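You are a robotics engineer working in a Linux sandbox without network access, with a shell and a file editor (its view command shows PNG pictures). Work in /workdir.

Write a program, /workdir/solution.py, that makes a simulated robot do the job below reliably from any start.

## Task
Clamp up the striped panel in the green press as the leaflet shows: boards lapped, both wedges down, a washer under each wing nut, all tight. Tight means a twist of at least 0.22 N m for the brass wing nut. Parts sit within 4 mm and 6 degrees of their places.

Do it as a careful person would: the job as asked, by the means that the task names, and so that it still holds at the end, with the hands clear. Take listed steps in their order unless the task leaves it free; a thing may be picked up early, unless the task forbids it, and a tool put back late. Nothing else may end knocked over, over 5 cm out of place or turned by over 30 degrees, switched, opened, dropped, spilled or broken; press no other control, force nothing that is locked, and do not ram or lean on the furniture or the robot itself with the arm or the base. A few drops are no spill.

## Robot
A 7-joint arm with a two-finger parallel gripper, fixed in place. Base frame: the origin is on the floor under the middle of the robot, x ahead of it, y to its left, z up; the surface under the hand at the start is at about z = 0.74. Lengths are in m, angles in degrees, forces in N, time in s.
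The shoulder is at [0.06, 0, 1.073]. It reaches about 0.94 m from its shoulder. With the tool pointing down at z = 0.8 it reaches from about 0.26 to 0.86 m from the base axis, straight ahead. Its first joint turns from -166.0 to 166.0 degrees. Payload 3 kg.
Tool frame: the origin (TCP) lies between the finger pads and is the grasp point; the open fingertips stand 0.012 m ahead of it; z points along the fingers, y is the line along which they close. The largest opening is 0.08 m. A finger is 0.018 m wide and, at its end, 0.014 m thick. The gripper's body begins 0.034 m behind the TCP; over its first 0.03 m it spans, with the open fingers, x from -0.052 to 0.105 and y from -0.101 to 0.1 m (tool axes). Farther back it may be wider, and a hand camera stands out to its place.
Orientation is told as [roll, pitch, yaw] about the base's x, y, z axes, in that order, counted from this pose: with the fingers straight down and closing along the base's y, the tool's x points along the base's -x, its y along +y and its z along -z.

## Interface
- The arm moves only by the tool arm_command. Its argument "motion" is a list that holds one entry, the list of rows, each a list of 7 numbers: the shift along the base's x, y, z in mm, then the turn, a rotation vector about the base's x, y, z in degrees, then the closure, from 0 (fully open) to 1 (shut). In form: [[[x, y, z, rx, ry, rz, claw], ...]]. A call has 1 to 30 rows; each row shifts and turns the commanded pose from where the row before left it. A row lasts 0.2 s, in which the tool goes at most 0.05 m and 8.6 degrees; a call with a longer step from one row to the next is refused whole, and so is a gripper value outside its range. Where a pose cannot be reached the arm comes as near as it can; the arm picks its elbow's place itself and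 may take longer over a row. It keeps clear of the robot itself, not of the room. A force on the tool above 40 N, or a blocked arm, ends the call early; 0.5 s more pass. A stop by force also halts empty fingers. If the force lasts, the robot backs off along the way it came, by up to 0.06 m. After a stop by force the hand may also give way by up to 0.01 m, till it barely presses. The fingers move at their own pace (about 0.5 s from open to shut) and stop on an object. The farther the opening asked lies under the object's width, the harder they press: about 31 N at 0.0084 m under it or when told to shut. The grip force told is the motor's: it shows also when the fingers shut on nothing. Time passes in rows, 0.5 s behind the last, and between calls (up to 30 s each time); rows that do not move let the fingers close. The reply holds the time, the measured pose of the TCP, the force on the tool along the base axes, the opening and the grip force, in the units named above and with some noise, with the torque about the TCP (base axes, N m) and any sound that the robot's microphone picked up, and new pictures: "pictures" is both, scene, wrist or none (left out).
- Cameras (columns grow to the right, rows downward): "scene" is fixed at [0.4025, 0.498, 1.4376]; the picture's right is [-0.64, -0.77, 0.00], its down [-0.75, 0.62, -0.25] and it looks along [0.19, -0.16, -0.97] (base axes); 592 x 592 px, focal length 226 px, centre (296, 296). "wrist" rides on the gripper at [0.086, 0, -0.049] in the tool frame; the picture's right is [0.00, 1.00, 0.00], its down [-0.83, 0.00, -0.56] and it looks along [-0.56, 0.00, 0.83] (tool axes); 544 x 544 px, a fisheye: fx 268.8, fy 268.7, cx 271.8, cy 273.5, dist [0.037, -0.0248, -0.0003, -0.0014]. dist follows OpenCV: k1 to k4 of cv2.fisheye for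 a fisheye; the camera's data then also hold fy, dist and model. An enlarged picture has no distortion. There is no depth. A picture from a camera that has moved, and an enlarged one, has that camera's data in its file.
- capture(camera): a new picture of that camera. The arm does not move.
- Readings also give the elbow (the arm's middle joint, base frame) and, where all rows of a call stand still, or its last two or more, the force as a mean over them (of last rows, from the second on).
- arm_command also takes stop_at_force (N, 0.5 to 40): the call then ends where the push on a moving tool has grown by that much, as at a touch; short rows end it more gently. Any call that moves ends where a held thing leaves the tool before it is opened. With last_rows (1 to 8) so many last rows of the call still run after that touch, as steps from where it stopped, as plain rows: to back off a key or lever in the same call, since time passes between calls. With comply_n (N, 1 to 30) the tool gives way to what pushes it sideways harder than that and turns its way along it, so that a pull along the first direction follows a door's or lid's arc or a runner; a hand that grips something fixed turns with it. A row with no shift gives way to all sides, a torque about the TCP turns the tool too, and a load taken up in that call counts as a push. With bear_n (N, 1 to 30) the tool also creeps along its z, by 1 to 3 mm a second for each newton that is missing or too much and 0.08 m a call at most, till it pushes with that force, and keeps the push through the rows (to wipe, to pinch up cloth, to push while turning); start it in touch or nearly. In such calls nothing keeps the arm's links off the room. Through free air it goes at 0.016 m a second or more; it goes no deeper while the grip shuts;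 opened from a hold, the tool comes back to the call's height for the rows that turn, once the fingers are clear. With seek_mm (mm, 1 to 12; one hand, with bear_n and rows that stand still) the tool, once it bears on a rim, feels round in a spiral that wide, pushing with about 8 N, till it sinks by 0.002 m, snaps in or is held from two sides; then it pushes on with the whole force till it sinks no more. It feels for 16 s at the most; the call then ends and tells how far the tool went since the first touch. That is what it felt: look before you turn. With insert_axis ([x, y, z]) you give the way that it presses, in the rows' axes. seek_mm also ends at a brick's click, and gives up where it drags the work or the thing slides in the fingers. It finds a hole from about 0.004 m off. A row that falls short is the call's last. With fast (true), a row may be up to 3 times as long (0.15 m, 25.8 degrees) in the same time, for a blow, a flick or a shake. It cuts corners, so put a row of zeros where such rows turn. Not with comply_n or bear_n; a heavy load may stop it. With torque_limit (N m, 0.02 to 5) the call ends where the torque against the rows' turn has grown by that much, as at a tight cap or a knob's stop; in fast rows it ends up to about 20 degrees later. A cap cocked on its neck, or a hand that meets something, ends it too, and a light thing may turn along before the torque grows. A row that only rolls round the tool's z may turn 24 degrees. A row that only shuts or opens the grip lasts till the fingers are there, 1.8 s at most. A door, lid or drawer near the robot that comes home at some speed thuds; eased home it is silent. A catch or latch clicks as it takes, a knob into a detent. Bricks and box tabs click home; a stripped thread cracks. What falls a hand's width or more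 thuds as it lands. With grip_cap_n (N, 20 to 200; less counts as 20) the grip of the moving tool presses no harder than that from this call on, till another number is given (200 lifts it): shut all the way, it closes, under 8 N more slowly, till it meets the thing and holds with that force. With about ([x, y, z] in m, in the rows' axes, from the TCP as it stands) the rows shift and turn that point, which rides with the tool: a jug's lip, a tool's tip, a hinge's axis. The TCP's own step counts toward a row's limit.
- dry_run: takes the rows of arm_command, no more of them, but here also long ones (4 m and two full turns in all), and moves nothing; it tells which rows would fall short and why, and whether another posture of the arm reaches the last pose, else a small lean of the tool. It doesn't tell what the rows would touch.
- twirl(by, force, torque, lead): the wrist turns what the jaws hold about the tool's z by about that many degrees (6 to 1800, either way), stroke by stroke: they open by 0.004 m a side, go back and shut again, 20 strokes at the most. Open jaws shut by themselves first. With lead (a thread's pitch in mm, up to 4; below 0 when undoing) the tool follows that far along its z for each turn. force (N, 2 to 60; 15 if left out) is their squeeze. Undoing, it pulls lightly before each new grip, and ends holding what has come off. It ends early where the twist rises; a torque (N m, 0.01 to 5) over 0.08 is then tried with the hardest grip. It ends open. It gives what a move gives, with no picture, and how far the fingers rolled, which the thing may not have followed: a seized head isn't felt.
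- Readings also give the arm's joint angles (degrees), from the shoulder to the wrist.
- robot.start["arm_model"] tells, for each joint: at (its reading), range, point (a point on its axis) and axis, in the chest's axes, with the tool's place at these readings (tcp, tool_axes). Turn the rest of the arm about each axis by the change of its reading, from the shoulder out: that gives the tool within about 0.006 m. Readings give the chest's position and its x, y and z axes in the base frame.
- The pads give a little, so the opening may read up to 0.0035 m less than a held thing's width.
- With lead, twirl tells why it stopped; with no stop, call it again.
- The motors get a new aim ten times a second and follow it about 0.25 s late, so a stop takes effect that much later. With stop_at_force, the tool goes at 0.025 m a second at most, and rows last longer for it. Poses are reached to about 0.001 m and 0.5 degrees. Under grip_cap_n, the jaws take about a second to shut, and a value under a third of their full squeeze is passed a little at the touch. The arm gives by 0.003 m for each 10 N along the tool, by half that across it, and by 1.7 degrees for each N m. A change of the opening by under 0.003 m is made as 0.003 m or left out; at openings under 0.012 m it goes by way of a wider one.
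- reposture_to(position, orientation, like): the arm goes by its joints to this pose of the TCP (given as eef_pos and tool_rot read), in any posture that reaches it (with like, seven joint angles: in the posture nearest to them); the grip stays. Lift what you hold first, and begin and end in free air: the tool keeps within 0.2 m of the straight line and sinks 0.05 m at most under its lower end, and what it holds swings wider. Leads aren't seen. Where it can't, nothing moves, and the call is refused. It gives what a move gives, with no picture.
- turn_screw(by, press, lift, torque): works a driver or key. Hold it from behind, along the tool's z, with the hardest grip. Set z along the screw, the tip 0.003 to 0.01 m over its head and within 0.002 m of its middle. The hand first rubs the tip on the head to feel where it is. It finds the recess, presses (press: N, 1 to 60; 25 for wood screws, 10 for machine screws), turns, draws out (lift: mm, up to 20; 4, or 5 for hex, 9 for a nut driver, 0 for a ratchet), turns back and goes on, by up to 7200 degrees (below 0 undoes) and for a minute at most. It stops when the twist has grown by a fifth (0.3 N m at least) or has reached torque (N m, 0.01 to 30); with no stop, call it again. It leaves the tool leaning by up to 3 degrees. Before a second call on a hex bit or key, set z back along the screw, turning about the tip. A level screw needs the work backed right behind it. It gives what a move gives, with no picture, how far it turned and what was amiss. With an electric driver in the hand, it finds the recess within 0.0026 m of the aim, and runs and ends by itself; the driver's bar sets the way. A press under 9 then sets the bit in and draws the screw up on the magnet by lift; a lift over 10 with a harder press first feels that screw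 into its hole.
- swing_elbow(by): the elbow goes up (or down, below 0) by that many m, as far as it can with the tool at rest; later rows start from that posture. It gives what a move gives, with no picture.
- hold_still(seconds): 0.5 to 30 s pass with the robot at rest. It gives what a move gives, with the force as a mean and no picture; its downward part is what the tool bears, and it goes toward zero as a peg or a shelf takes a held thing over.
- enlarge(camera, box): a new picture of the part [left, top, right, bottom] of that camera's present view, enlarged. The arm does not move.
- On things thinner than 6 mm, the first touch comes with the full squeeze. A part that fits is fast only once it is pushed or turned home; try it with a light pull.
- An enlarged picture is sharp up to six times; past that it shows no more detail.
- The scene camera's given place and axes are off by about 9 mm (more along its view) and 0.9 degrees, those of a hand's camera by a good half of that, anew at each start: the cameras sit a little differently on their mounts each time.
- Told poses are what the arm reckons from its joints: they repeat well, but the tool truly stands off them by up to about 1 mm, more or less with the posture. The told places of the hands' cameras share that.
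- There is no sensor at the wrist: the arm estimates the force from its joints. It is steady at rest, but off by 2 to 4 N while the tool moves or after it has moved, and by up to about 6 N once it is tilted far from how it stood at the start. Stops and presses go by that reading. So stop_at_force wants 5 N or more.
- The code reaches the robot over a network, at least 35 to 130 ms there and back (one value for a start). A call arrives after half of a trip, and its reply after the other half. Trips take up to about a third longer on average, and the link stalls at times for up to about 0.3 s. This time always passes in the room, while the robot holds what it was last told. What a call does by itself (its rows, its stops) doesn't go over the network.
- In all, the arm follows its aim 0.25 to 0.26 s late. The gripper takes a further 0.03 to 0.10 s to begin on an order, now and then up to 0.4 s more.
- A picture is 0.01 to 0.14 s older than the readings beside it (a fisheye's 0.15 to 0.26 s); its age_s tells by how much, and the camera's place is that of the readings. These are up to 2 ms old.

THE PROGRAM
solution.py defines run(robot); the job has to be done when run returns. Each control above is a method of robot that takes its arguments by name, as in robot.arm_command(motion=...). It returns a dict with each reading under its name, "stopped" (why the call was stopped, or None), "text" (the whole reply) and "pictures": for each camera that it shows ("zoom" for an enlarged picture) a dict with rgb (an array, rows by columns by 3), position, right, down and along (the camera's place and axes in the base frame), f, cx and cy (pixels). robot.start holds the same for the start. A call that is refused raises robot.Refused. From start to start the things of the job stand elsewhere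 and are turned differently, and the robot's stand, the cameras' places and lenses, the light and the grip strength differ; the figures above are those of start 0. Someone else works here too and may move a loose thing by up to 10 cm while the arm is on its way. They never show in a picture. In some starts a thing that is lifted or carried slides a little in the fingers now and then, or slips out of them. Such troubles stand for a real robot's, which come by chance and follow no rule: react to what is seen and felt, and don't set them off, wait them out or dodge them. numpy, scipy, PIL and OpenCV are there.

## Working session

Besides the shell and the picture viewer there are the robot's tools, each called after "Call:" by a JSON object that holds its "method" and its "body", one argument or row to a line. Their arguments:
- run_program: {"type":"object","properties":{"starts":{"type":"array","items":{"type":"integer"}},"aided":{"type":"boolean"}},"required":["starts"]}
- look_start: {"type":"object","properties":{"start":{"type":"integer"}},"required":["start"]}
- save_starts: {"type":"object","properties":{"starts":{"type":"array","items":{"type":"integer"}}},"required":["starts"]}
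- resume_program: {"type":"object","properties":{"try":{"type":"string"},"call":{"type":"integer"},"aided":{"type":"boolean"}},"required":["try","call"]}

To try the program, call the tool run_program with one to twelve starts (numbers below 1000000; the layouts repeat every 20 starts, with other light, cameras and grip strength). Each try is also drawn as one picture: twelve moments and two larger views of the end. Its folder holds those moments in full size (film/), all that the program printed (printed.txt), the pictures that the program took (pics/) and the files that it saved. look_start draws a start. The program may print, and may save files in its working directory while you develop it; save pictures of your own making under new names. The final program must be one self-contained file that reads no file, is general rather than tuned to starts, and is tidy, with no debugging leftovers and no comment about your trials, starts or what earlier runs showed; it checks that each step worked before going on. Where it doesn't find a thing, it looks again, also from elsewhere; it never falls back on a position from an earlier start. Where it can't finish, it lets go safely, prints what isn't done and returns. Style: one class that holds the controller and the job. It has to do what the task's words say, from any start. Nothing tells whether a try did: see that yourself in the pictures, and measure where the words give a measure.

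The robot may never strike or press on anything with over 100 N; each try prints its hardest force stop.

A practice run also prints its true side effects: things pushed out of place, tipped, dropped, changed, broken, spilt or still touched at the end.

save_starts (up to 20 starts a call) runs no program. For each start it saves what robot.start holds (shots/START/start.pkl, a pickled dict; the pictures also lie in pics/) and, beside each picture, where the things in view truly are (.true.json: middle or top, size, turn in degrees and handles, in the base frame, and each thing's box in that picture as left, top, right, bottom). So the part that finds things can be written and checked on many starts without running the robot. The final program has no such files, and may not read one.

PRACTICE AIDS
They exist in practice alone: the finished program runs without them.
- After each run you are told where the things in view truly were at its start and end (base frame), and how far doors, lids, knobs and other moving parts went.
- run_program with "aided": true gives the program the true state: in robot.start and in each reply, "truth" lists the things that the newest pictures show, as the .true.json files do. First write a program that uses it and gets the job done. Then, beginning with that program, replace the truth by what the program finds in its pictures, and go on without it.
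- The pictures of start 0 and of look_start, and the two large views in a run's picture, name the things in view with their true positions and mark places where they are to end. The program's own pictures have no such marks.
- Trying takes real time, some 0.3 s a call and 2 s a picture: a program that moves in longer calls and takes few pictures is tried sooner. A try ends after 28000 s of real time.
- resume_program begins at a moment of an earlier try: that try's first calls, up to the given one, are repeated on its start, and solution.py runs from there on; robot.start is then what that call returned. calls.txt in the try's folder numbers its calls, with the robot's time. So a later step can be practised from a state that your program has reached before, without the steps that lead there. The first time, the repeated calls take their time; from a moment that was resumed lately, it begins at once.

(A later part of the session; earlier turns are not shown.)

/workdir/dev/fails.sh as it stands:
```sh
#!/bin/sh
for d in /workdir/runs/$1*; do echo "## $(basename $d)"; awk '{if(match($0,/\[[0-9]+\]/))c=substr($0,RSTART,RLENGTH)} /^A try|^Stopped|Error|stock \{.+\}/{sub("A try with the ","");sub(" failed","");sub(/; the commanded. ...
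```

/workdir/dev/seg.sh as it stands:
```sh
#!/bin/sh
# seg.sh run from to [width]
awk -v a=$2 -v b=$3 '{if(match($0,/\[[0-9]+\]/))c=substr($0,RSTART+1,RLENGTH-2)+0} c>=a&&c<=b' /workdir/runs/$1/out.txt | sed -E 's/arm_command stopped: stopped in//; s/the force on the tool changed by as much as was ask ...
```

Call:
{"method": "run_program", "body": {
  "starts": [180,181,182,183,184,185,186,187,188,189,190,191]
}}

```text
start 180: the program ran to its end; ended at 1730 s after 1128 calls; force stops 0; side effects: none; picture: runs/055_start180/film.png
truly, at the start (base frame, m): walnut edge board middle [0.543, 0.47, 0.755], turned -82.0 degrees; pale lapped board middle [0.517, 0.66, 0.755], turned -82.0 degrees; walnut lapped board middle [0.288, 0.632, 0.755], turned -1.0 degrees; pale lapped board middle [0.534, 0.534, 0.755], turned -82.0 degrees; walnut lapped board middle [0.525, 0.597, 0.755], turned -82.0 degrees; pale edge board middle [0.398, 0.583, 0.755], turned 8.0 degrees; beech wedge middle [0.335, 0.464, 0.774], turned -123.0 degrees; beech wedge middle [0.321, 0.414, 0.774], turned 31.0 degrees; oak caul middle [0.536, 0.021, 0.756], turned 2.0 degrees; thick washer middle [0.564, -0.184, 0.758], turned -88.0 degrees; oak caul middle [0.538, -0.027, 0.756], turned 2.0 degrees; thick washer middle [0.604, -0.182, 0.758], turned -88.0 degrees; oak caul middle [0.54, -0.075, 0.756], turned 2.0 degrees; thick washer middle [0.643, -0.18, 0.758], turned -88.0 degrees; oak caul middle [0.542, -0.123, 0.756], turned 2.0 degrees; thick washer middle [0.683, -0.179, 0.758], turned -88.0 degrees
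truly, at the end (base frame, m): walnut edge board middle [0.5, 0.325, 0.783], turned -83.0 degrees; pale lapped board middle [0.51, 0.237, 0.783], turned -83.0 degrees; walnut lapped board middle [0.514, 0.207, 0.783], turned -83.0 degrees; pale lapped board middle [0.504, 0.296, 0.783], turned -83.0 degrees; walnut lapped board middle [0.508, 0.266, 0.783], turned -83.0 degrees; pale edge board middle [0.518, 0.177, 0.783], turned -83.0 degrees; beech wedge middle [0.543, 0.149, 0.786], turned -83.0 degrees; beech wedge middle [0.499, 0.144, 0.786], turned -84.0 degrees; oak caul middle [0.455, 0.236, 0.798], turned -83.0 degrees; thick washer middle [0.581, 0.119, 0.807], turned -81.0 degrees; oak caul middle [0.566, 0.249, 0.798], turned 97.0 degrees; thick washer middle [0.47, 0.105, 0.808], turned -96.0 degrees; oak caul middle [0.453, 0.236, 0.768], turned 97.0 degrees; thick washer middle [0.551, 0.38, 0.808], turned -79.0 degrees; oak caul middle [0.566, 0.249, 0.768], turned 97.0 degrees; thick washer middle [0.44, 0.368, 0.808], turned -105.0 degrees
failed tries 1 | The panel is clamped up. | == call 1128 t=1730 cpu=97 real=3978 end

start 181: the program ran to its end; ended at 1915 s after 1279 calls; force stops 0; side effects: none; picture: runs/055_start181/film.png
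truly, at the start (base frame, m): walnut edge board middle [0.494, 0.459, 0.755], turned -85.0 degrees; pale lapped board middle [0.478, 0.651, 0.755], turned -85.0 degrees; walnut lapped board middle [0.272, 0.636, 0.755], turned 3.0 degrees; pale lapped board middle [0.489, 0.523, 0.755], turned -85.0 degrees; walnut lapped board middle [0.484, 0.587, 0.755], turned -85.0 degrees; pale edge board middle [0.351, 0.614, 0.755], turned 4.0 degrees; beech wedge middle [0.382, 0.427, 0.774], turned -24.0 degrees; beech wedge middle [0.3, 0.363, 0.752], turned -104.0 degrees; oak caul middle [0.461, 0.021, 0.756], turned 6.0 degrees; thick washer middle [0.479, -0.196, 0.758], turned -86.0 degrees; oak caul middle [0.539, -0.025, 0.756], turned 3.0 degrees; thick washer middle [0.518, -0.193, 0.758], turned -86.0 degrees; oak caul middle [0.451, -0.088, 0.756], turned 4.0 degrees; thick washer middle [0.558, -0.19, 0.758], turned -86.0 degrees; oak caul middle [0.455, -0.135, 0.756], turned 4.0 degrees; thick washer middle [0.597, -0.188, 0.758], turned -86.0 degrees
truly, at the end (base frame, m): walnut edge board middle [0.441, 0.305, 0.783], turned -86.0 degrees; pale lapped board middle [0.444, 0.275, 0.783], turned -86.0 degrees; walnut lapped board middle [0.446, 0.246, 0.783], turned -86.0 degrees; pale lapped board middle [0.448, 0.216, 0.783], turned -86.0 degrees; walnut lapped board middle [0.45, 0.186, 0.783], turned -86.0 degrees; pale edge board middle [0.453, 0.156, 0.783], turned -85.0 degrees; beech wedge middle [0.477, 0.127, 0.786], turned -86.0 degrees; beech wedge middle [0.433, 0.123, 0.786], turned -86.0 degrees; oak caul middle [0.391, 0.217, 0.798], turned 94.0 degrees; thick washer middle [0.402, 0.086, 0.807], turned -63.0 degrees; oak caul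 middle [0.503, 0.226, 0.798], turned 95.0 degrees; thick washer middle [0.492, 0.357, 0.808], turned -63.0 degrees; oak caul middle [0.503, 0.226, 0.768], turned 94.0 degrees; thick washer middle [0.514, 0.095, 0.807], turned -64.0 degrees; oak caul middle [0.392, 0.217, 0.768], turned 94.0 degrees; thick washer middle [0.381, 0.349, 0.808], turned -63.0 degrees
failed tries 2 | The panel is clamped up. | == call 1279 t=1915 cpu=128 real=4176 end

start 182: the program ran to its end; ended at 1144 s after 757 calls; force stops 0; side effects: none; picture: runs/055_start182/film.png
truly, at the start (base frame, m): walnut edge board middle [0.514, 0.323, 0.755], turned -85.0 degrees; pale lapped board middle [0.556, 0.524, 0.755], turned 111.0 degrees; walnut lapped board middle [0.305, 0.438, 0.755], turned 5.0 degrees; pale lapped board middle [0.606, 0.396, 0.754], turned -83.0 degrees; walnut lapped board middle [0.503, 0.451, 0.755], turned -85.0 degrees; pale edge board middle [0.36, 0.474, 0.755], turned -170.0 degrees; beech wedge middle [0.375, 0.297, 0.774], turned -174.0 degrees; beech wedge middle [0.403, 0.352, 0.774], turned -67.0 degrees; oak caul middle [0.471, -0.118, 0.756], turned 4.0 degrees; thick washer middle [0.504, -0.323, 0.758], turned -86.0 degrees; oak caul middle [0.474, -0.166, 0.756], turned 4.0 degrees; thick washer middle [0.543, -0.32, 0.758], turned -86.0 degrees; oak caul middle [0.477, -0.214, 0.756], turned 4.0 degrees; thick washer middle [0.582, -0.318, 0.758], turned -86.0 degrees; oak caul middle [0.48, -0.262, 0.756], turned 4.0 degrees; thick washer middle [0.622, -0.315, 0.758], turned -86.0 degrees
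truly, at the end (base frame, m): walnut edge board middle [0.463, 0.181, 0.783], turned -86.0 degrees; pale lapped board middle [0.464, 0.151, 0.783], turned -86.0 degrees; walnut lapped board middle [0.466, 0.121, 0.783], turned -86.0 degrees; pale lapped board middle [0.468, 0.092, 0.783], turned -86.0 degrees; walnut lapped board middle [0.47, 0.062, 0.783], turned -86.0 degrees; pale edge board middle [0.472, 0.03, 0.783], turned -86.0 degrees; beech wedge middle [0.495, 0.002, 0.786], turned 94.0 degrees; beech wedge middle [0.452, -0.001, 0.786], turned -87.0 degrees; oak caul middle [0.411, 0.094, 0.798], turned 94.0 degrees; thick washer middle [0.532, -0.031, 0.808], turned -84.0 degrees; oak caul middle [0.412, 0.094, 0.768], turned 94.0 degrees; thick washer middle [0.419, -0.037, 0.808], turned -65.0 degrees; oak caul middle [0.523, 0.101, 0.798], turned 94.0 degrees; thick washer middle [0.671, -0.003, 0.742], turned 14.0 degrees; oak caul middle [0.522, 0.102, 0.768], turned 94.0 degrees; thick washer middle [0.515, 0.234, 0.808], turned -63.0 degrees
failed tries 5 | Stopped because every try with the washer failed. Not done: the washers, the wing nuts. | == call 757 t=1144 cpu=130 real=1890 end

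start 183: the program ran to its end; ended at 1836 s after 1245 calls; force stops 0; side effects: none; picture: runs/055_start183/film.png
truly, at the start (base frame, m): walnut edge board middle [0.525, 0.332, 0.755], turned -87.0 degrees; pale lapped board middle [0.506, 0.557, 0.754], turned 97.0 degrees; walnut lapped board middle [0.286, 0.435, 0.755], turned 15.0 degrees; pale lapped board middle [0.521, 0.396, 0.755], turned -87.0 degrees; walnut lapped board middle [0.518, 0.46, 0.755], turned -87.0 degrees; pale edge board middle [0.39, 0.456, 0.755], turned 3.0 degrees; beech wedge middle [0.397, 0.328, 0.774], turned -87.0 degrees; beech wedge middle [0.358, 0.316, 0.774], turned 115.0 degrees; oak caul middle [0.5, -0.11, 0.756], turned 4.0 degrees; thick washer middle [0.534, -0.314, 0.758], turned -86.0 degrees; oak caul middle [0.503, -0.158, 0.756], turned 4.0 degrees; thick washer middle [0.574, -0.311, 0.758], turned -86.0 degrees; oak caul middle [0.507, -0.206, 0.756], turned 4.0 degrees; thick washer middle [0.613, -0.308, 0.758], turned -86.0 degrees; oak caul middle [0.51, -0.254, 0.756], turned 4.0 degrees; thick washer middle [0.652, -0.306, 0.758], turned -86.0 degrees
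truly, at the end (base frame, m): walnut edge board middle [0.467, 0.201, 0.783], turned -84.0 degrees; pale lapped board middle [0.477, 0.112, 0.783], turned -84.0 degrees; walnut lapped board middle [0.474, 0.142, 0.783], turned -84.0 degrees; pale lapped board middle [0.47, 0.171, 0.783], turned -84.0 degrees; walnut lapped board middle [0.48, 0.082, 0.783], turned -84.0 degrees; pale edge board middle [0.483, 0.052, 0.783], turned -84.0 degrees; beech wedge middle [0.508, 0.023, 0.786], turned -84.0 degrees; beech wedge middle [0.464, 0.019, 0.786], turned -84.0 degrees; oak caul middle [0.42, 0.112, 0.768], turned 95.0 degrees; thick washer middle [0.408, 0.244, 0.808], turned -64.0 degrees; oak caul middle [0.421, 0.112, 0.798], turned 96.0 degrees; thick washer middle [0.434, -0.018, 0.808], turned -62.0 degrees; oak caul middle [0.531, 0.123, 0.768], turned 96.0 degrees; thick washer middle [0.545, -0.008, 0.807], turned -63.0 degrees; oak caul middle [0.532, 0.123, 0.798], turned 96.0 degrees; thick washer middle [0.519, 0.255, 0.808], turned -61.0 degrees
failed tries 3 | The panel is clamped up. | == call 1245 t=1836 cpu=121 real=4052 end

start 184: the program ran to its end; ended at 1785 s after 1167 calls; force stops 0; side effects: none; picture: runs/055_start184/film.png
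truly, at the start (base frame, m): walnut edge board middle [0.482, 0.423, 0.755], turned -83.0 degrees; pale lapped board middle [0.519, 0.643, 0.755], turned -66.0 degrees; walnut lapped board middle [0.238, 0.578, 0.755], turned 155.0 degrees; pale lapped board middle [0.474, 0.487, 0.755], turned -83.0 degrees; walnut lapped board middle [0.466, 0.55, 0.755], turned -83.0 degrees; pale edge board middle [0.338, 0.538, 0.755], turned 7.0 degrees; beech wedge middle [0.391, 0.628, 0.774], turned -60.0 degrees; beech wedge middle [0.246, 0.377, 0.774], turned -2.0 degrees; oak caul middle [0.398, -0.024, 0.756], turned 6.0 degrees; thick washer middle [0.439, -0.226, 0.758], turned -84.0 degrees; oak caul middle [0.403, -0.071, 0.756], turned 6.0 degrees; thick washer middle [0.479, -0.222, 0.758], turned -84.0 degrees; oak caul middle [0.408, -0.119, 0.756], turned 6.0 degrees; thick washer middle [0.518, -0.218, 0.758], turned -84.0 degrees; oak caul middle [0.413, -0.167, 0.756], turned 6.0 degrees; thick washer middle [0.557, -0.214, 0.758], turned -84.0 degrees
truly, at the end (base frame, m): walnut edge board middle [0.418, 0.261, 0.783], turned -87.0 degrees; pale lapped board middle [0.419, 0.231, 0.783], turned -87.0 degrees; walnut lapped board middle [0.425, 0.142, 0.783], turned -87.0 degrees; pale lapped board middle [0.422, 0.172, 0.783], turned -87.0 degrees; walnut lapped board middle [0.421, 0.202, 0.783], turned -87.0 degrees; pale edge board middle [0.426, 0.111, 0.783], turned -87.0 degrees; beech wedge middle [0.405, 0.079, 0.786], turned -87.0 degrees; beech wedge middle [0.449, 0.082, 0.786], turned -87.0 degrees; oak caul middle [0.367, 0.174, 0.798], turned -87.0 degrees; thick washer middle [0.47, 0.314, 0.808], turned -64.0 degrees; oak caul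 middle [0.365, 0.174, 0.768], turned 93.0 degrees; thick washer middle [0.373, 0.044, 0.808], turned -64.0 degrees; oak caul middle [0.478, 0.181, 0.768], turned 93.0 degrees; thick washer middle [0.486, 0.05, 0.807], turned -110.0 degrees; oak caul middle [0.478, 0.181, 0.798], turned 93.0 degrees; thick washer middle [0.358, 0.307, 0.808], turned -110.0 degrees
failed tries 1 | The panel is clamped up. | == call 1167 t=1785 cpu=103 real=4035 end

start 185: the program ran to its end; ended at 1798 s after 1195 calls; force stops 0; side effects: none; picture: runs/055_start185/film.png
truly, at the start (base frame, m): walnut edge board middle [0.56, 0.465, 0.755], turned -87.0 degrees; pale lapped board middle [0.55, 0.657, 0.755], turned -87.0 degrees; walnut lapped board middle [0.301, 0.561, 0.75], turned 3.0 degrees; pale lapped board middle [0.557, 0.529, 0.755], turned -87.0 degrees; walnut lapped board middle [0.553, 0.593, 0.755], turned -87.0 degrees; pale edge board middle [0.419, 0.564, 0.755], turned -9.0 degrees; beech wedge middle [0.446, 0.433, 0.774], turned -27.0 degrees; beech wedge middle [0.347, 0.436, 0.774], turned -154.0 degrees; oak caul middle [0.456, -0.003, 0.756], turned 1.0 degrees; thick washer middle [0.478, -0.208, 0.758], turned -89.0 degrees; oak caul middle [0.456, -0.051, 0.756], turned 1.0 degrees; thick washer middle [0.517, -0.208, 0.758], turned -89.0 degrees; oak caul middle [0.457, -0.099, 0.756], turned 1.0 degrees; thick washer middle [0.557, -0.208, 0.758], turned -89.0 degrees; oak caul middle [0.457, -0.147, 0.756], turned 1.0 degrees; thick washer middle [0.596, -0.207, 0.758], turned -89.0 degrees
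truly, at the end (base frame, m): walnut edge board middle [0.486, 0.301, 0.783], turned -92.0 degrees; pale lapped board middle [0.483, 0.212, 0.783], turned -92.0 degrees; walnut lapped board middle [0.482, 0.182, 0.783], turned -92.0 degrees; pale lapped board middle [0.485, 0.271, 0.783], turned -92.0 degrees; walnut lapped board middle [0.484, 0.242, 0.783], turned -92.0 degrees; pale edge board middle [0.481, 0.152, 0.783], turned -92.0 degrees; beech wedge middle [0.502, 0.12, 0.786], turned -92.0 degrees; beech wedge middle [0.458, 0.122, 0.786], turned 88.0 degrees; oak caul middle [0.427, 0.22, 0.798], turned -92.0 degrees; thick washer middle [0.535, 0.084, 0.808], turned -70.0 degrees; oak caul middle [0.539, 0.216, 0.798], turned 88.0 degrees; thick washer middle [0.423, 0.089, 0.807], turned -69.0 degrees; oak caul middle [0.539, 0.216, 0.768], turned 88.0 degrees; thick washer middle [0.543, 0.348, 0.808], turned -69.0 degrees; oak caul middle [0.427, 0.22, 0.768], turned 88.0 degrees; thick washer middle [0.431, 0.352, 0.808], turned -69.0 degrees
failed tries 2 | The panel is clamped up. | == call 1195 t=1798 cpu=112 real=3991 end

start 186: the program ran to its end; ended at 1911 s after 1288 calls; force stops 0; side effects: none; picture: runs/055_start186/film.png
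truly, at the start (base frame, m): walnut edge board middle [0.58, 0.294, 0.755], turned -97.0 degrees; pale lapped board middle [0.604, 0.485, 0.755], turned -97.0 degrees; walnut lapped board middle [0.4, 0.45, 0.755], turned -7.0 degrees; pale lapped board middle [0.588, 0.358, 0.755], turned -97.0 degrees; walnut lapped board middle [0.596, 0.421, 0.755], turned -97.0 degrees; pale edge board middle [0.456, 0.466, 0.755], turned 171.0 degrees; beech wedge middle [0.444, 0.257, 0.763], turned -95.0 degrees; beech wedge middle [0.401, 0.292, 0.774], turned -28.0 degrees; oak caul middle [0.452, -0.144, 0.756], turned -11.0 degrees; thick washer middle [0.433, -0.35, 0.758], turned -101.0 degrees; oak caul middle [0.443, -0.191, 0.756], turned -11.0 degrees; thick washer middle [0.472, -0.357, 0.758], turned -101.0 degrees; oak caul middle [0.434, -0.238, 0.756], turned -11.0 degrees; thick washer middle [0.511, -0.365, 0.758], turned -101.0 degrees; oak caul middle [0.425, -0.285, 0.756], turned -11.0 degrees; thick washer middle [0.549, -0.372, 0.758], turned -101.0 degrees
truly, at the end (base frame, m): walnut edge board middle [0.496, 0.159, 0.783], turned -97.0 degrees; pale lapped board middle [0.493, 0.13, 0.783], turned -97.0 degrees; walnut lapped board middle [0.489, 0.1, 0.783], turned -97.0 degrees; pale lapped board middle [0.485, 0.071, 0.783], turned -97.0 degrees; walnut lapped board middle [0.481, 0.041, 0.783], turned -97.0 degrees; pale edge board middle [0.477, 0.01, 0.783], turned -97.0 degrees; beech wedge middle [0.452, -0.017, 0.786], turned 82.0 degrees; beech wedge middle [0.496, -0.023, 0.786], turned -98.0 degrees; oak caul middle [0.431, 0.084, 0.798], turned 83.0 degrees; thick washer middle [0.414, -0.047, 0.808], turned -75.0 degrees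; oak caul middle [0.43, 0.084, 0.768], turned 83.0 degrees; thick washer middle [0.525, -0.061, 0.807], turned 151.0 degrees; oak caul middle [0.541, 0.07, 0.768], turned 83.0 degrees; thick washer middle [0.558, 0.201, 0.808], turned 106.0 degrees; oak caul middle [0.542, 0.069, 0.798], turned 83.0 degrees; thick washer middle [0.447, 0.214, 0.808], turned 106.0 degrees
failed tries 3 | The panel is clamped up. | == call 1288 t=1911 cpu=137 real=4133 end

start 187: the program ran to its end; ended at 1861 s after 1165 calls; force stops 0; side effects: none; picture: runs/055_start187/film.png
truly, at the start (base frame, m): walnut edge board middle [0.422, 0.49, 0.755], turned -77.0 degrees; pale lapped board middle [0.38, 0.678, 0.755], turned -77.0 degrees; walnut lapped board middle [0.16, 0.624, 0.755], turned -140.0 degrees; pale lapped board middle [0.408, 0.553, 0.755], turned -77.0 degrees; walnut lapped board middle [0.394, 0.615, 0.755], turned -77.0 degrees; pale edge board middle [0.268, 0.591, 0.755], turned 13.0 degrees; beech wedge middle [0.273, 0.475, 0.774], turned -117.0 degrees; beech wedge middle [0.31, 0.413, 0.762], turned -77.0 degrees; oak caul middle [0.441, 0.056, 0.756], turned 15.0 degrees; thick washer middle [0.513, -0.138, 0.758], turned -75.0 degrees; oak caul middle [0.454, 0.009, 0.756], turned 15.0 degrees; thick washer middle [0.551, -0.128, 0.758], turned -75.0 degrees; oak caul middle [0.466, -0.037, 0.756], turned 15.0 degrees; thick washer middle [0.589, -0.118, 0.758], turned -75.0 degrees; oak caul middle [0.478, -0.084, 0.756], turned 15.0 degrees; thick washer middle [0.628, -0.108, 0.758], turned -75.0 degrees
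truly, at the end (base frame, m): walnut edge board middle [0.389, 0.333, 0.783], turned -77.0 degrees; pale lapped board middle [0.395, 0.303, 0.783], turned -77.0 degrees; walnut lapped board middle [0.415, 0.216, 0.783], turned -77.0 degrees; pale lapped board middle [0.408, 0.245, 0.783], turned -77.0 degrees; walnut lapped board middle [0.401, 0.274, 0.783], turned -77.0 degrees; pale edge board middle [0.421, 0.187, 0.783], turned -77.0 degrees; beech wedge middle [0.449, 0.161, 0.786], turned -78.0 degrees; beech wedge middle [0.406, 0.152, 0.786], turned 103.0 degrees; oak caul middle [0.352, 0.239, 0.798], turned 103.0 degrees; thick washer middle [0.49, 0.135, 0.808], turned -62.0 degrees; oak caul middle [0.461, 0.264, 0.798], turned 103.0 degrees; thick washer middle [0.431, 0.392, 0.808], turned -63.0 degrees; oak caul middle [0.461, 0.263, 0.768], turned 102.0 degrees; thick washer middle [0.381, 0.111, 0.807], turned -63.0 degrees; oak caul middle [0.351, 0.239, 0.768], turned 103.0 degrees; thick washer middle [0.323, 0.368, 0.808], turned -99.0 degrees
failed tries 0 | The panel is clamped up. | == call 1165 t=1861 cpu=111 real=4183 end

start 188: the program ran to its end; ended at 1990 s after 1319 calls; force stops 0; side effects: none; picture: runs/055_start188/film.png
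truly, at the start (base frame, m): walnut edge board middle [0.093, 0.694, 0.755], turned -37.0 degrees; pale lapped board middle [-0.06, 0.81, 0.755], turned -37.0 degrees; walnut lapped board middle [-0.195, 0.668, 0.755], turned -133.0 degrees; pale lapped board middle [0.042, 0.733, 0.755], turned -37.0 degrees; walnut lapped board middle [-0.009, 0.771, 0.755], turned -37.0 degrees; pale edge board middle [-0.09, 0.671, 0.755], turned 53.0 degrees; beech wedge middle [0.013, 0.594, 0.774], turned -37.0 degrees; beech wedge middle [-0.048, 0.516, 0.774], turned 155.0 degrees; oak caul middle [0.36, 0.41, 0.748], turned -131.0 degrees; thick washer middle [0.554, 0.255, 0.758], turned -38.0 degrees; oak caul middle [0.417, 0.337, 0.756], turned 52.0 degrees; thick washer middle [0.578, 0.286, 0.758], turned -38.0 degrees; oak caul middle [0.455, 0.307, 0.756], turned 52.0 degrees; thick washer middle [0.602, 0.318, 0.758], turned -38.0 degrees; oak caul middle [0.492, 0.278, 0.756], turned 52.0 degrees; thick washer middle [0.626, 0.349, 0.758], turned -38.0 degrees
truly, at the end (base frame, m): walnut edge board middle [0.149, 0.558, 0.783], turned -38.0 degrees; pale lapped board middle [0.219, 0.502, 0.783], turned -38.0 degrees; walnut lapped board middle [0.242, 0.484, 0.783], turned -38.0 degrees; pale lapped board middle [0.172, 0.54, 0.783], turned -38.0 degrees; walnut lapped board middle [0.195, 0.521, 0.783], turned -38.0 degrees; pale edge board middle [0.266, 0.466, 0.783], turned -38.0 degrees; beech wedge middle [0.277, 0.429, 0.786], turned 142.0 degrees; beech wedge middle [0.304, 0.464, 0.786], turned -38.0 degrees; oak caul middle [0.179, 0.463, 0.798], turned -38.0 degrees; thick washer middle [0.283, 0.381, 0.807], turned -16.0 degrees; oak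 caul middle [0.249, 0.55, 0.768], turned 142.0 degrees; thick washer middle [0.352, 0.469, 0.808], turned -16.0 degrees; oak caul middle [0.18, 0.462, 0.768], turned 142.0 degrees; thick washer middle [0.144, 0.632, 0.808], turned -15.0 degrees; oak caul middle [0.248, 0.551, 0.798], turned -38.0 degrees; thick washer middle [0.076, 0.545, 0.808], turned -17.0 degrees
failed tries 1 | The panel is clamped up. | == call 1319 t=1990 cpu=170 real=4253 end

start 189: the program ran to its end; ended at 1807 s after 1207 calls; force stops 0; side effects: none; picture: runs/055_start189/film.png
truly, at the start (base frame, m): walnut edge board middle [0.493, 0.464, 0.755], turned -82.0 degrees; pale lapped board middle [0.464, 0.69, 0.754], turned -61.0 degrees; walnut lapped board middle [0.278, 0.566, 0.755], turned 8.0 degrees; pale lapped board middle [0.484, 0.528, 0.755], turned -82.0 degrees; walnut lapped board middle [0.475, 0.591, 0.755], turned -82.0 degrees; pale edge board middle [0.348, 0.576, 0.755], turned 8.0 degrees; beech wedge middle [0.346, 0.435, 0.774], turned -76.0 degrees; beech wedge middle [0.262, 0.442, 0.774], turned 2.0 degrees; oak caul middle [0.526, 0.039, 0.756], turned 12.0 degrees; thick washer middle [0.588, -0.158, 0.758], turned -78.0 degrees; oak caul middle [0.536, -0.008, 0.756], turned 12.0 degrees; thick washer middle [0.627, -0.15, 0.758], turned -78.0 degrees; oak caul middle [0.546, -0.055, 0.756], turned 12.0 degrees; thick washer middle [0.665, -0.142, 0.758], turned -78.0 degrees; oak caul middle [0.556, -0.102, 0.756], turned 12.0 degrees; thick washer middle [0.704, -0.134, 0.758], turned -78.0 degrees
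truly, at the end (base frame, m): walnut edge board middle [0.471, 0.32, 0.783], turned -78.0 degrees; pale lapped board middle [0.49, 0.232, 0.783], turned -78.0 degrees; walnut lapped board middle [0.484, 0.262, 0.783], turned -78.0 degrees; pale lapped board middle [0.478, 0.291, 0.783], turned -78.0 degrees; walnut lapped board middle [0.497, 0.203, 0.783], turned -78.0 degrees; pale edge board middle [0.503, 0.173, 0.783], turned -78.0 degrees; beech wedge middle [0.53, 0.148, 0.786], turned 102.0 degrees; beech wedge middle [0.487, 0.139, 0.786], turned -79.0 degrees; oak caul middle [0.434, 0.227, 0.798], turned 102.0 degrees; thick washer middle [0.515, 0.379, 0.808], turned -81.0 degrees; oak caul middle [0.543, 0.25, 0.798], turned 102.0 degrees; thick washer middle [0.461, 0.098, 0.808], turned -55.0 degrees; oak caul middle [0.433, 0.226, 0.768], turned 102.0 degrees; thick washer middle [0.571, 0.122, 0.807], turned -64.0 degrees; oak caul middle [0.543, 0.25, 0.768], turned 102.0 degrees; thick washer middle [0.406, 0.356, 0.808], turned -82.0 degrees
failed tries 0 | The panel is clamped up. | == call 1207 t=1806 cpu=116 real=4068 end

start 190: the program ran to its end; ended at 1791 s after 1176 calls; force stops 0; side effects: none; picture: runs/055_start190/film.png
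truly, at the start (base frame, m): walnut edge board middle [0.219, 0.621, 0.755], turned -45.0 degrees; pale lapped board middle [0.049, 0.78, 0.751], turned -44.0 degrees; walnut lapped board middle [-0.034, 0.549, 0.755], turned -163.0 degrees; pale lapped board middle [0.174, 0.667, 0.755], turned -45.0 degrees; walnut lapped board middle [0.129, 0.712, 0.755], turned -45.0 degrees; pale edge board middle [0.035, 0.625, 0.755], turned 45.0 degrees; beech wedge middle [0.075, 0.503, 0.774], turned -112.0 degrees; beech wedge middle [0.068, 0.445, 0.774], turned -13.0 degrees; oak caul middle [0.476, 0.267, 0.756], turned 43.0 degrees; thick washer middle [0.631, 0.13, 0.758], turned -47.0 degrees; oak caul middle [0.508, 0.232, 0.756], turned 43.0 degrees; thick washer middle [0.66, 0.157, 0.758], turned -47.0 degrees; oak caul middle [0.541, 0.197, 0.756], turned 43.0 degrees; thick washer middle [0.689, 0.185, 0.758], turned -47.0 degrees; oak caul middle [0.574, 0.162, 0.756], turned 43.0 degrees; thick washer middle [0.718, 0.212, 0.758], turned -47.0 degrees
truly, at the end (base frame, m): walnut edge board middle [0.269, 0.485, 0.783], turned -44.0 degrees; pale lapped board middle [0.333, 0.424, 0.783], turned -44.0 degrees; walnut lapped board middle [0.312, 0.444, 0.783], turned -44.0 degrees; pale lapped board middle [0.291, 0.465, 0.783], turned -44.0 degrees; walnut lapped board middle [0.355, 0.403, 0.783], turned -44.0 degrees; pale edge board middle [0.377, 0.382, 0.783], turned -44.0 degrees; beech wedge middle [0.383, 0.345, 0.786], turned 136.0 degrees; beech wedge middle [0.414, 0.376, 0.786], turned 136.0 degrees; oak caul middle [0.29, 0.388, 0.798], turned -44.0 degrees; thick washer middle [0.385, 0.296, 0.807], turned -23.0 degrees; oak caul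 middle [0.368, 0.467, 0.768], turned 136.0 degrees; thick washer middle [0.462, 0.376, 0.807], turned -20.0 degrees; oak caul middle [0.29, 0.387, 0.768], turned 136.0 degrees; thick washer middle [0.194, 0.479, 0.808], turned -30.0 degrees; oak caul middle [0.367, 0.467, 0.798], turned 136.0 degrees; thick washer middle [0.272, 0.559, 0.808], turned -47.0 degrees
failed tries 1 | The panel is clamped up. | == call 1176 t=1791 cpu=116 real=4105 end

start 191: the program ran to its end; ended at 2078 s after 1336 calls; force stops 1, the hardest at 40 N; side effects: none; picture: runs/055_start191/film.png
truly, at the start (base frame, m): walnut edge board middle [0.444, 0.538, 0.755], turned -87.0 degrees; pale lapped board middle [0.436, 0.729, 0.755], turned -87.0 degrees; walnut lapped board middle [0.25, 0.631, 0.755], turned 6.0 degrees; pale lapped board middle [0.441, 0.602, 0.755], turned -87.0 degrees; walnut lapped board middle [0.438, 0.666, 0.755], turned -87.0 degrees; pale edge board middle [0.31, 0.664, 0.755], turned 3.0 degrees; beech wedge middle [0.402, 0.471, 0.766], turned 168.0 degrees; beech wedge middle [0.331, 0.551, 0.774], turned -92.0 degrees; oak caul middle [0.45, 0.076, 0.756], turned 5.0 degrees; thick washer middle [0.488, -0.128, 0.758], turned -85.0 degrees; oak caul middle [0.455, 0.028, 0.756], turned 5.0 degrees; thick washer middle [0.527, -0.124, 0.758], turned -85.0 degrees; oak caul middle [0.459, -0.02, 0.756], turned 5.0 degrees; thick washer middle [0.567, -0.121, 0.758], turned -85.0 degrees; oak caul middle [0.463, -0.067, 0.756], turned 5.0 degrees; thick washer middle [0.606, -0.117, 0.758], turned -85.0 degrees
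truly, at the end (base frame, m): walnut edge board middle [0.422, 0.363, 0.783], turned -82.0 degrees; pale lapped board middle [0.436, 0.275, 0.783], turned -82.0 degrees; walnut lapped board middle [0.44, 0.246, 0.783], turned -82.0 degrees; pale lapped board middle [0.427, 0.334, 0.783], turned -82.0 degrees; walnut lapped board middle [0.431, 0.305, 0.783], turned -82.0 degrees; pale edge board middle [0.443, 0.215, 0.783], turned -82.0 degrees; beech wedge middle [0.426, 0.182, 0.786], turned 98.0 degrees; beech wedge middle [0.47, 0.188, 0.786], turned -82.0 degrees; oak caul middle [0.379, 0.273, 0.798], turned 98.0 degrees; thick washer middle [0.47, 0.42, 0.808], turned -78.0 degrees; oak caul middle [0.489, 0.289, 0.798], turned 98.0 degrees; thick washer middle [0.36, 0.403, 0.808], turned -95.0 degrees; oak caul middle [0.489, 0.289, 0.768], turned 98.0 degrees; thick washer middle [0.398, 0.142, 0.808], turned -57.0 degrees; oak caul middle [0.378, 0.273, 0.768], turned 98.0 degrees; thick washer middle [0.508, 0.159, 0.808], turned -60.0 degrees
failed tries 10 | Stopped because every try with the nut failed. Not done: the wing nuts. | == call 1336 t=2078 cpu=142 real=3674 end
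```

```bash
cd /workdir; sh dev/fails.sh 055 | cut -c1-150
```

```text
## 055_start180
[287] lapped board: the lapped board is no longer where it was.
## 055_start181
[243] first board: the first board is no longer where it was.
[613] caul: way row 4: the held thing left the tool
## 055_start182
[224] first board: the first board did not come up.
[617] washer: way row 14: the held thing left the tool
[694] washer: there is no way to take the washer. [731] [754]
[754] Stopped because every try with the washer. 
## 055_start183
[192] caul: way row 6: the held thing left the tool
[224] caul: way row 4: the held thing left the tool
[373] lapped board: way row 3: the held thing left the tool
## 055_start184
[248] lapped board: the lapped board is no longer where it was.
## 055_start185
[201] first board: the first board is no longer where it was.
[259] lapped board: the lapped board did not come up.
## 055_start186
[327] lapped board: way row 4: the held thing left the tool
[603] washer: way row 14: the held thing left the tool
[820] nut: way row 17: the held thing left the tool
## 055_start187
## 055_start188
[160] caul: the caul is no longer where it was.
## 055_start189
## 055_start190
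[235] first board: the first board is no longer where it was.
## 055_start191
[1043] nut: the fingers did not get round the nut. [1075] [1107] [1139] [1171] [1203] [1235] [1268] [1301] [1333]
[1333] Stopped because every try with the nut. 
```

```bash
cd /workdir && sh dev/seg.sh 055_start191 985 1110 210 | grep -v "press moved\|nut gap" | head -40; echo; sh dev/seg.sh 055_start182 600 735 190 | grep -v "press moved\|in hand" | head -50
```

```text
== call 985 t=1455 cpu=108 real=2780 nut
== call 1037 t=1539 cpu=109 real=3071 nut
 plan nut [452.68 -180.84 -13.31] [0.3 -0.1 -122.2] grip [0. 0. 10.5] [180. 0. 157.5] slack 2.0 drop 0.0 risk 2.0 cost 2.1 to [-132. -56. 63.1] [0. 0. -75.]
 [1041] again [0.21 -0.49 -0.12] rot 0.4 sup 0.81
 [1043] row 9: touch [0.3222, -0.1929, 0.7605] [-3.7, 4.0, 10.3] [0.08, -0.2, -0.13] 0.0231
A try with the nut failed: the fingers did not get round the nut.
[1068] nut31 nut [453.71 -179.78 -13.34] [0. -0.1 -122.1] sup 0.79 
 plan nut [453.71 -179.78 -13.34] [0. -0.1 -122.1] grip [0. 0. 10.5] [180. 0. -22.5] slack 2.0 drop 0.0 risk 2.0 cost 2.1 to [-132. -56. 63.1] [0. 0. 105.]
 [1073] again [-0.3 0.05 0. ] rot 0.2 sup 0.76
 [1075] row 9: touch [0.3204, -0.1925, 0.7608] [1.0, 1.5, 0.3] [-0.24, -0.02, -0.07] 0.0231
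A try with the nut failed: the fingers did not get round the nut.
[1100] nut32 nut [453.69 -178.91 -13.41] [0.2 -0.1 -122.1] sup 0.78 
 plan nut [453.69 -178.91 -13.41] [0.2 -0.1 -122.1] grip [0. 0. 10.5] [180. 0. -22.5] slack 2.0 drop 0.0 risk 9.0 cost 9.0 to [-132. -56. 63.1] [0. 0. 105.]
 [1105] again [-0.2 0.12 -0.03] rot 0.3 sup 0.76
 [1107] row 9: touch [0.3219, -0.1926, 0.7608] [0.4, 1.5, 0.5] [-0.21, -0.08, -0.3] 0.0234
A try with the nut failed: the fingers did not get round the nut.

 [605] insert [131.89 -55.85 60.88] [179.8 -0. -89.6] [-0.3 -1.6 0.9] Tz 0.14 open 21.4
 [608] placed washer [131.31 -56.8 48.38] [0.1 -0.2 105. ] sup 0.72 
== call 608 t=889 cpu=74 real=1487 washer
 plan washer [421.9 88.92 -1.58] [0. 0.2 86.9] grip [0. 0. 10.8] [180. 0. 165.] slack 5.0 drop 1.5 risk 0.0 cost 0.3 to [-132. 56. 48.4] [0. 0. 105.]
 [611] again [0.12 -0.32 -0.22] rot 0.1 sup 0.83
 [617] row 14: the held thing left the tool; the commanded pose is [0.5351, 0.0729, 0.8663] [-0.8, 1.5, -1.9] [-0.03, -0.19, -0.08] 0.0
A try with the washer failed: the arm was stopped on its way: stopped in row 14: the held thing left the tool; the commanded pose is now the measured one.
[628] washer24 washer [41.17 70.35 25.51] [-2.6 7.2 102.4] sup 0.58 REJECTED
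[634] strays washer 4
[640] washer25 washer [-56.97 -27.46 57.05] [54.8 2.9 77.4] sup 0.02 REJECTED
[646] washer26 washer [7.47 -28.8 29.94] [6. -4.9 88.2] sup 0.01 REJECTED
[652] washer27 washer [73.14 73.16 32.27] [59.3 2.3 179.1] sup 0.28 REJECTED
[670] washer28 washer [113.83 196.94 -18.05] [0. -0.1 147.9] sup 0.86 
 plan washer [422.08 129.13 -1.76] [-0. 0.1 85.6] grip [0. 0. 10.8] [180. 0. 165.] slack 5.0 drop 1.5 risk 0.2 cost 0.5 to [-132. 56. 48.4] [0. 0. 105.]
 [673] again [0.01 -0.13 -0.29] rot 0.1 sup 0.84
 [691] insert [-132.36 55.27 60.53] [-179.6 -0.1 -90. ] [0.8 -1.5 0.4] Tz 0.14 open 21.4
 [694] placed washer [-132.53 55.75 48.42] [0. 0. 105.] sup 0.69 
== call 694 t=1008 cpu=85 real=1687 washer
 plan washer [113.73 196.83 -18.05] [0. -0.1 147.9] none
 plan washer [113.73 196.83 -18.05] [0. -0.1 147.9] none
 plan washer [113.73 196.83 -18.05] [0. -0.1 147.9] none
 push washer [113.73 196.83 -18.05] [0. -0.1 147.9] none
 sweep washer [113.73 196.83 -18.05] [0. -0.1 147.9] none
A try with the washer failed: there is no way to take the washer.
[731] washer29 washer [114.01 196.87 -17.91] [0.1 -0. 147.1] sup 0.88 
 plan washer [114.01 196.87 -17.91] [0.1 -0. 147.1] none
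 plan washer [114.01 196.87 -17.91] [0.1 -0. 147.1] none
 push washer [114.01 196.87 -17.91] [0.1 -0. 147.1] none
 sweep washer [114.01 196.87 -17.91] [0.1 -0. 147.1] none
A try with the washer failed: there is no way to take the washer.
```

```bash
cd /workdir && python3 dev/show.py 055_start191 3 '#1041-1041' '#1063-1068' '#1073-1073' 2>&1 | tail -2; grep -n "leaflet" runs/055_start182/out.txt | head -2; sh dev/seg.sh 055_start191 1110 1340 210 | grep "plan\|touch\|40 N" | cut -c1-170; cat dev/show.py
```

```text
2:leaflet [('[ 11.84 205.07 -18.03] [ 0.2  0.3 98.5]', np.float64(0.94))]
 plan nut [453.72 -179.14 -13.31] [0.2 -0. -122. ] grip [0. 0. 10.5] [180. 0. 157.5] slack 2.0 drop 0.0 risk 9.0 cost 9.0 to [-132. -56. 63.1] [0. 0. -75.]
 [1139] row 9: touch [0.3212, -0.1929, 0.761] [1.6, -0.2, 1.0] [-0.17, -0.03, -0.16] 0.0234
 plan nut [453.81 -179.68 -13.31] [0.3 -0.1 -122.1] grip [0. 0. 10.5] [180. 0. -22.5] slack 2.0 drop 0.0 risk 16.1 cost 16.1 to [-132. -56. 63.1] [0. 0. 105.]
 [1171] row 9: touch [0.3213, -0.1927, 0.7604] [0.6, 0.3, 0.8] [-0.31, -0.04, -0.11] 0.0228
 plan nut [453.72 -179.47 -13.49] [0.2 -0.1 -122.1] grip [0. 0. 10.5] [180. 0. 157.5] slack 2.0 drop 0.0 risk 15.9 cost 15.9 to [-132. -56. 63.1] [0. 0. -75.]
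 [1203] row 9: the force on the tool passed its limit at 40 N (the [0.3222, -0.1934, 0.7607] [0.2, 0.9, 0.3] [-0.36, 0.06, -0.39] 0.0228
 plan nut [453.76 -179.34 -13.47] [0.3 -0.1 -122. ] grip [0. 0. 10.5] [180. 0. -22.5] slack 2.0 drop 0.0 risk 23.0 cost 23.0 to [-132. -56. 63.1] [0. 0. 105.]
 [1235] row 9: touch [0.3216, -0.1932, 0.7603] [0.8, 1.9, 0.2] [-0.32, -0.02, -0.05] 0.0228
 plan nut [453.35 -179.66 -13.39] [0.4 -0.1 -122.1] grip [0. 0. 10.5] [180. 0. 157.5] slack 2.0 drop 0.0 risk 23.0 cost 23.1 to [-132. -56. 63.1] [0. 0. -75.]
 [1268] row 9: touch [0.3221, -0.1934, 0.7602] [1.1, 1.9, -1.4] [-0.54, -0.11, -0.05] 0.0231
 plan nut [453.58 -179.33 -13.53] [0.4 0. -122. ] grip [0. 0. 10.5] [180. 0. 157.5] slack 2.0 drop 0.0 risk 30.1 cost 30.1 to [-132. -56. 63.1] [0. 0. -75.]
 [1301] row 9: touch [0.3211, -0.194, 0.7606] [-5.1, 6.7, 25.0] [0.52, -0.36, 0.03] 0.0231
 plan nut [453.67 -179.41 -13.62] [0.4 -0.1 -122.1] grip [0. 0. 10.5] [180. 0. -22.5] slack 2.0 drop 0.0 risk 29.9 cost 30.0 to [-132. -56. 63.1] [0. 0. 105.]
 [1333] row 9: touch [0.3212, -0.193, 0.7603] [0.7, 0.6, 1.8] [-0.11, -0.07, 0.03] 0.0231
exec(open('/workdir/dev/lib.py').read())
# show.py run cols sel...   sel = tag prefix, or #call, or #a-b
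ims=[]
def want(v):
    for a in sys.argv[3:]:
        if a[0]=='#':
            lo,_,hi=a[1:].partition('-')
            if int(lo)<=v.call<=int(hi or lo): return True
        elif v.tag==a or (a[-1]=='*' and v.tag.startswith(a[:-1])): return True
D=loadlog(sys.argv[1],want)
for v in D['views']:
    if want(v):
        parts=v.parts+[thing(n['kind'],n['pose']) for n in D['notes'] if n['tag']==v.tag]
        im=v.rgb[...,::-1].copy()
        for p in parts: overlay(v,[p],parts,(0,255,255) if p.kind=='press' else (255,0,255),im)
        ims.append(label(im,f'{v.tag} {v.call}'))
c=int(sys.argv[2]); sheet(ims,c,sz=None if c<=3 else 1800//c)
```

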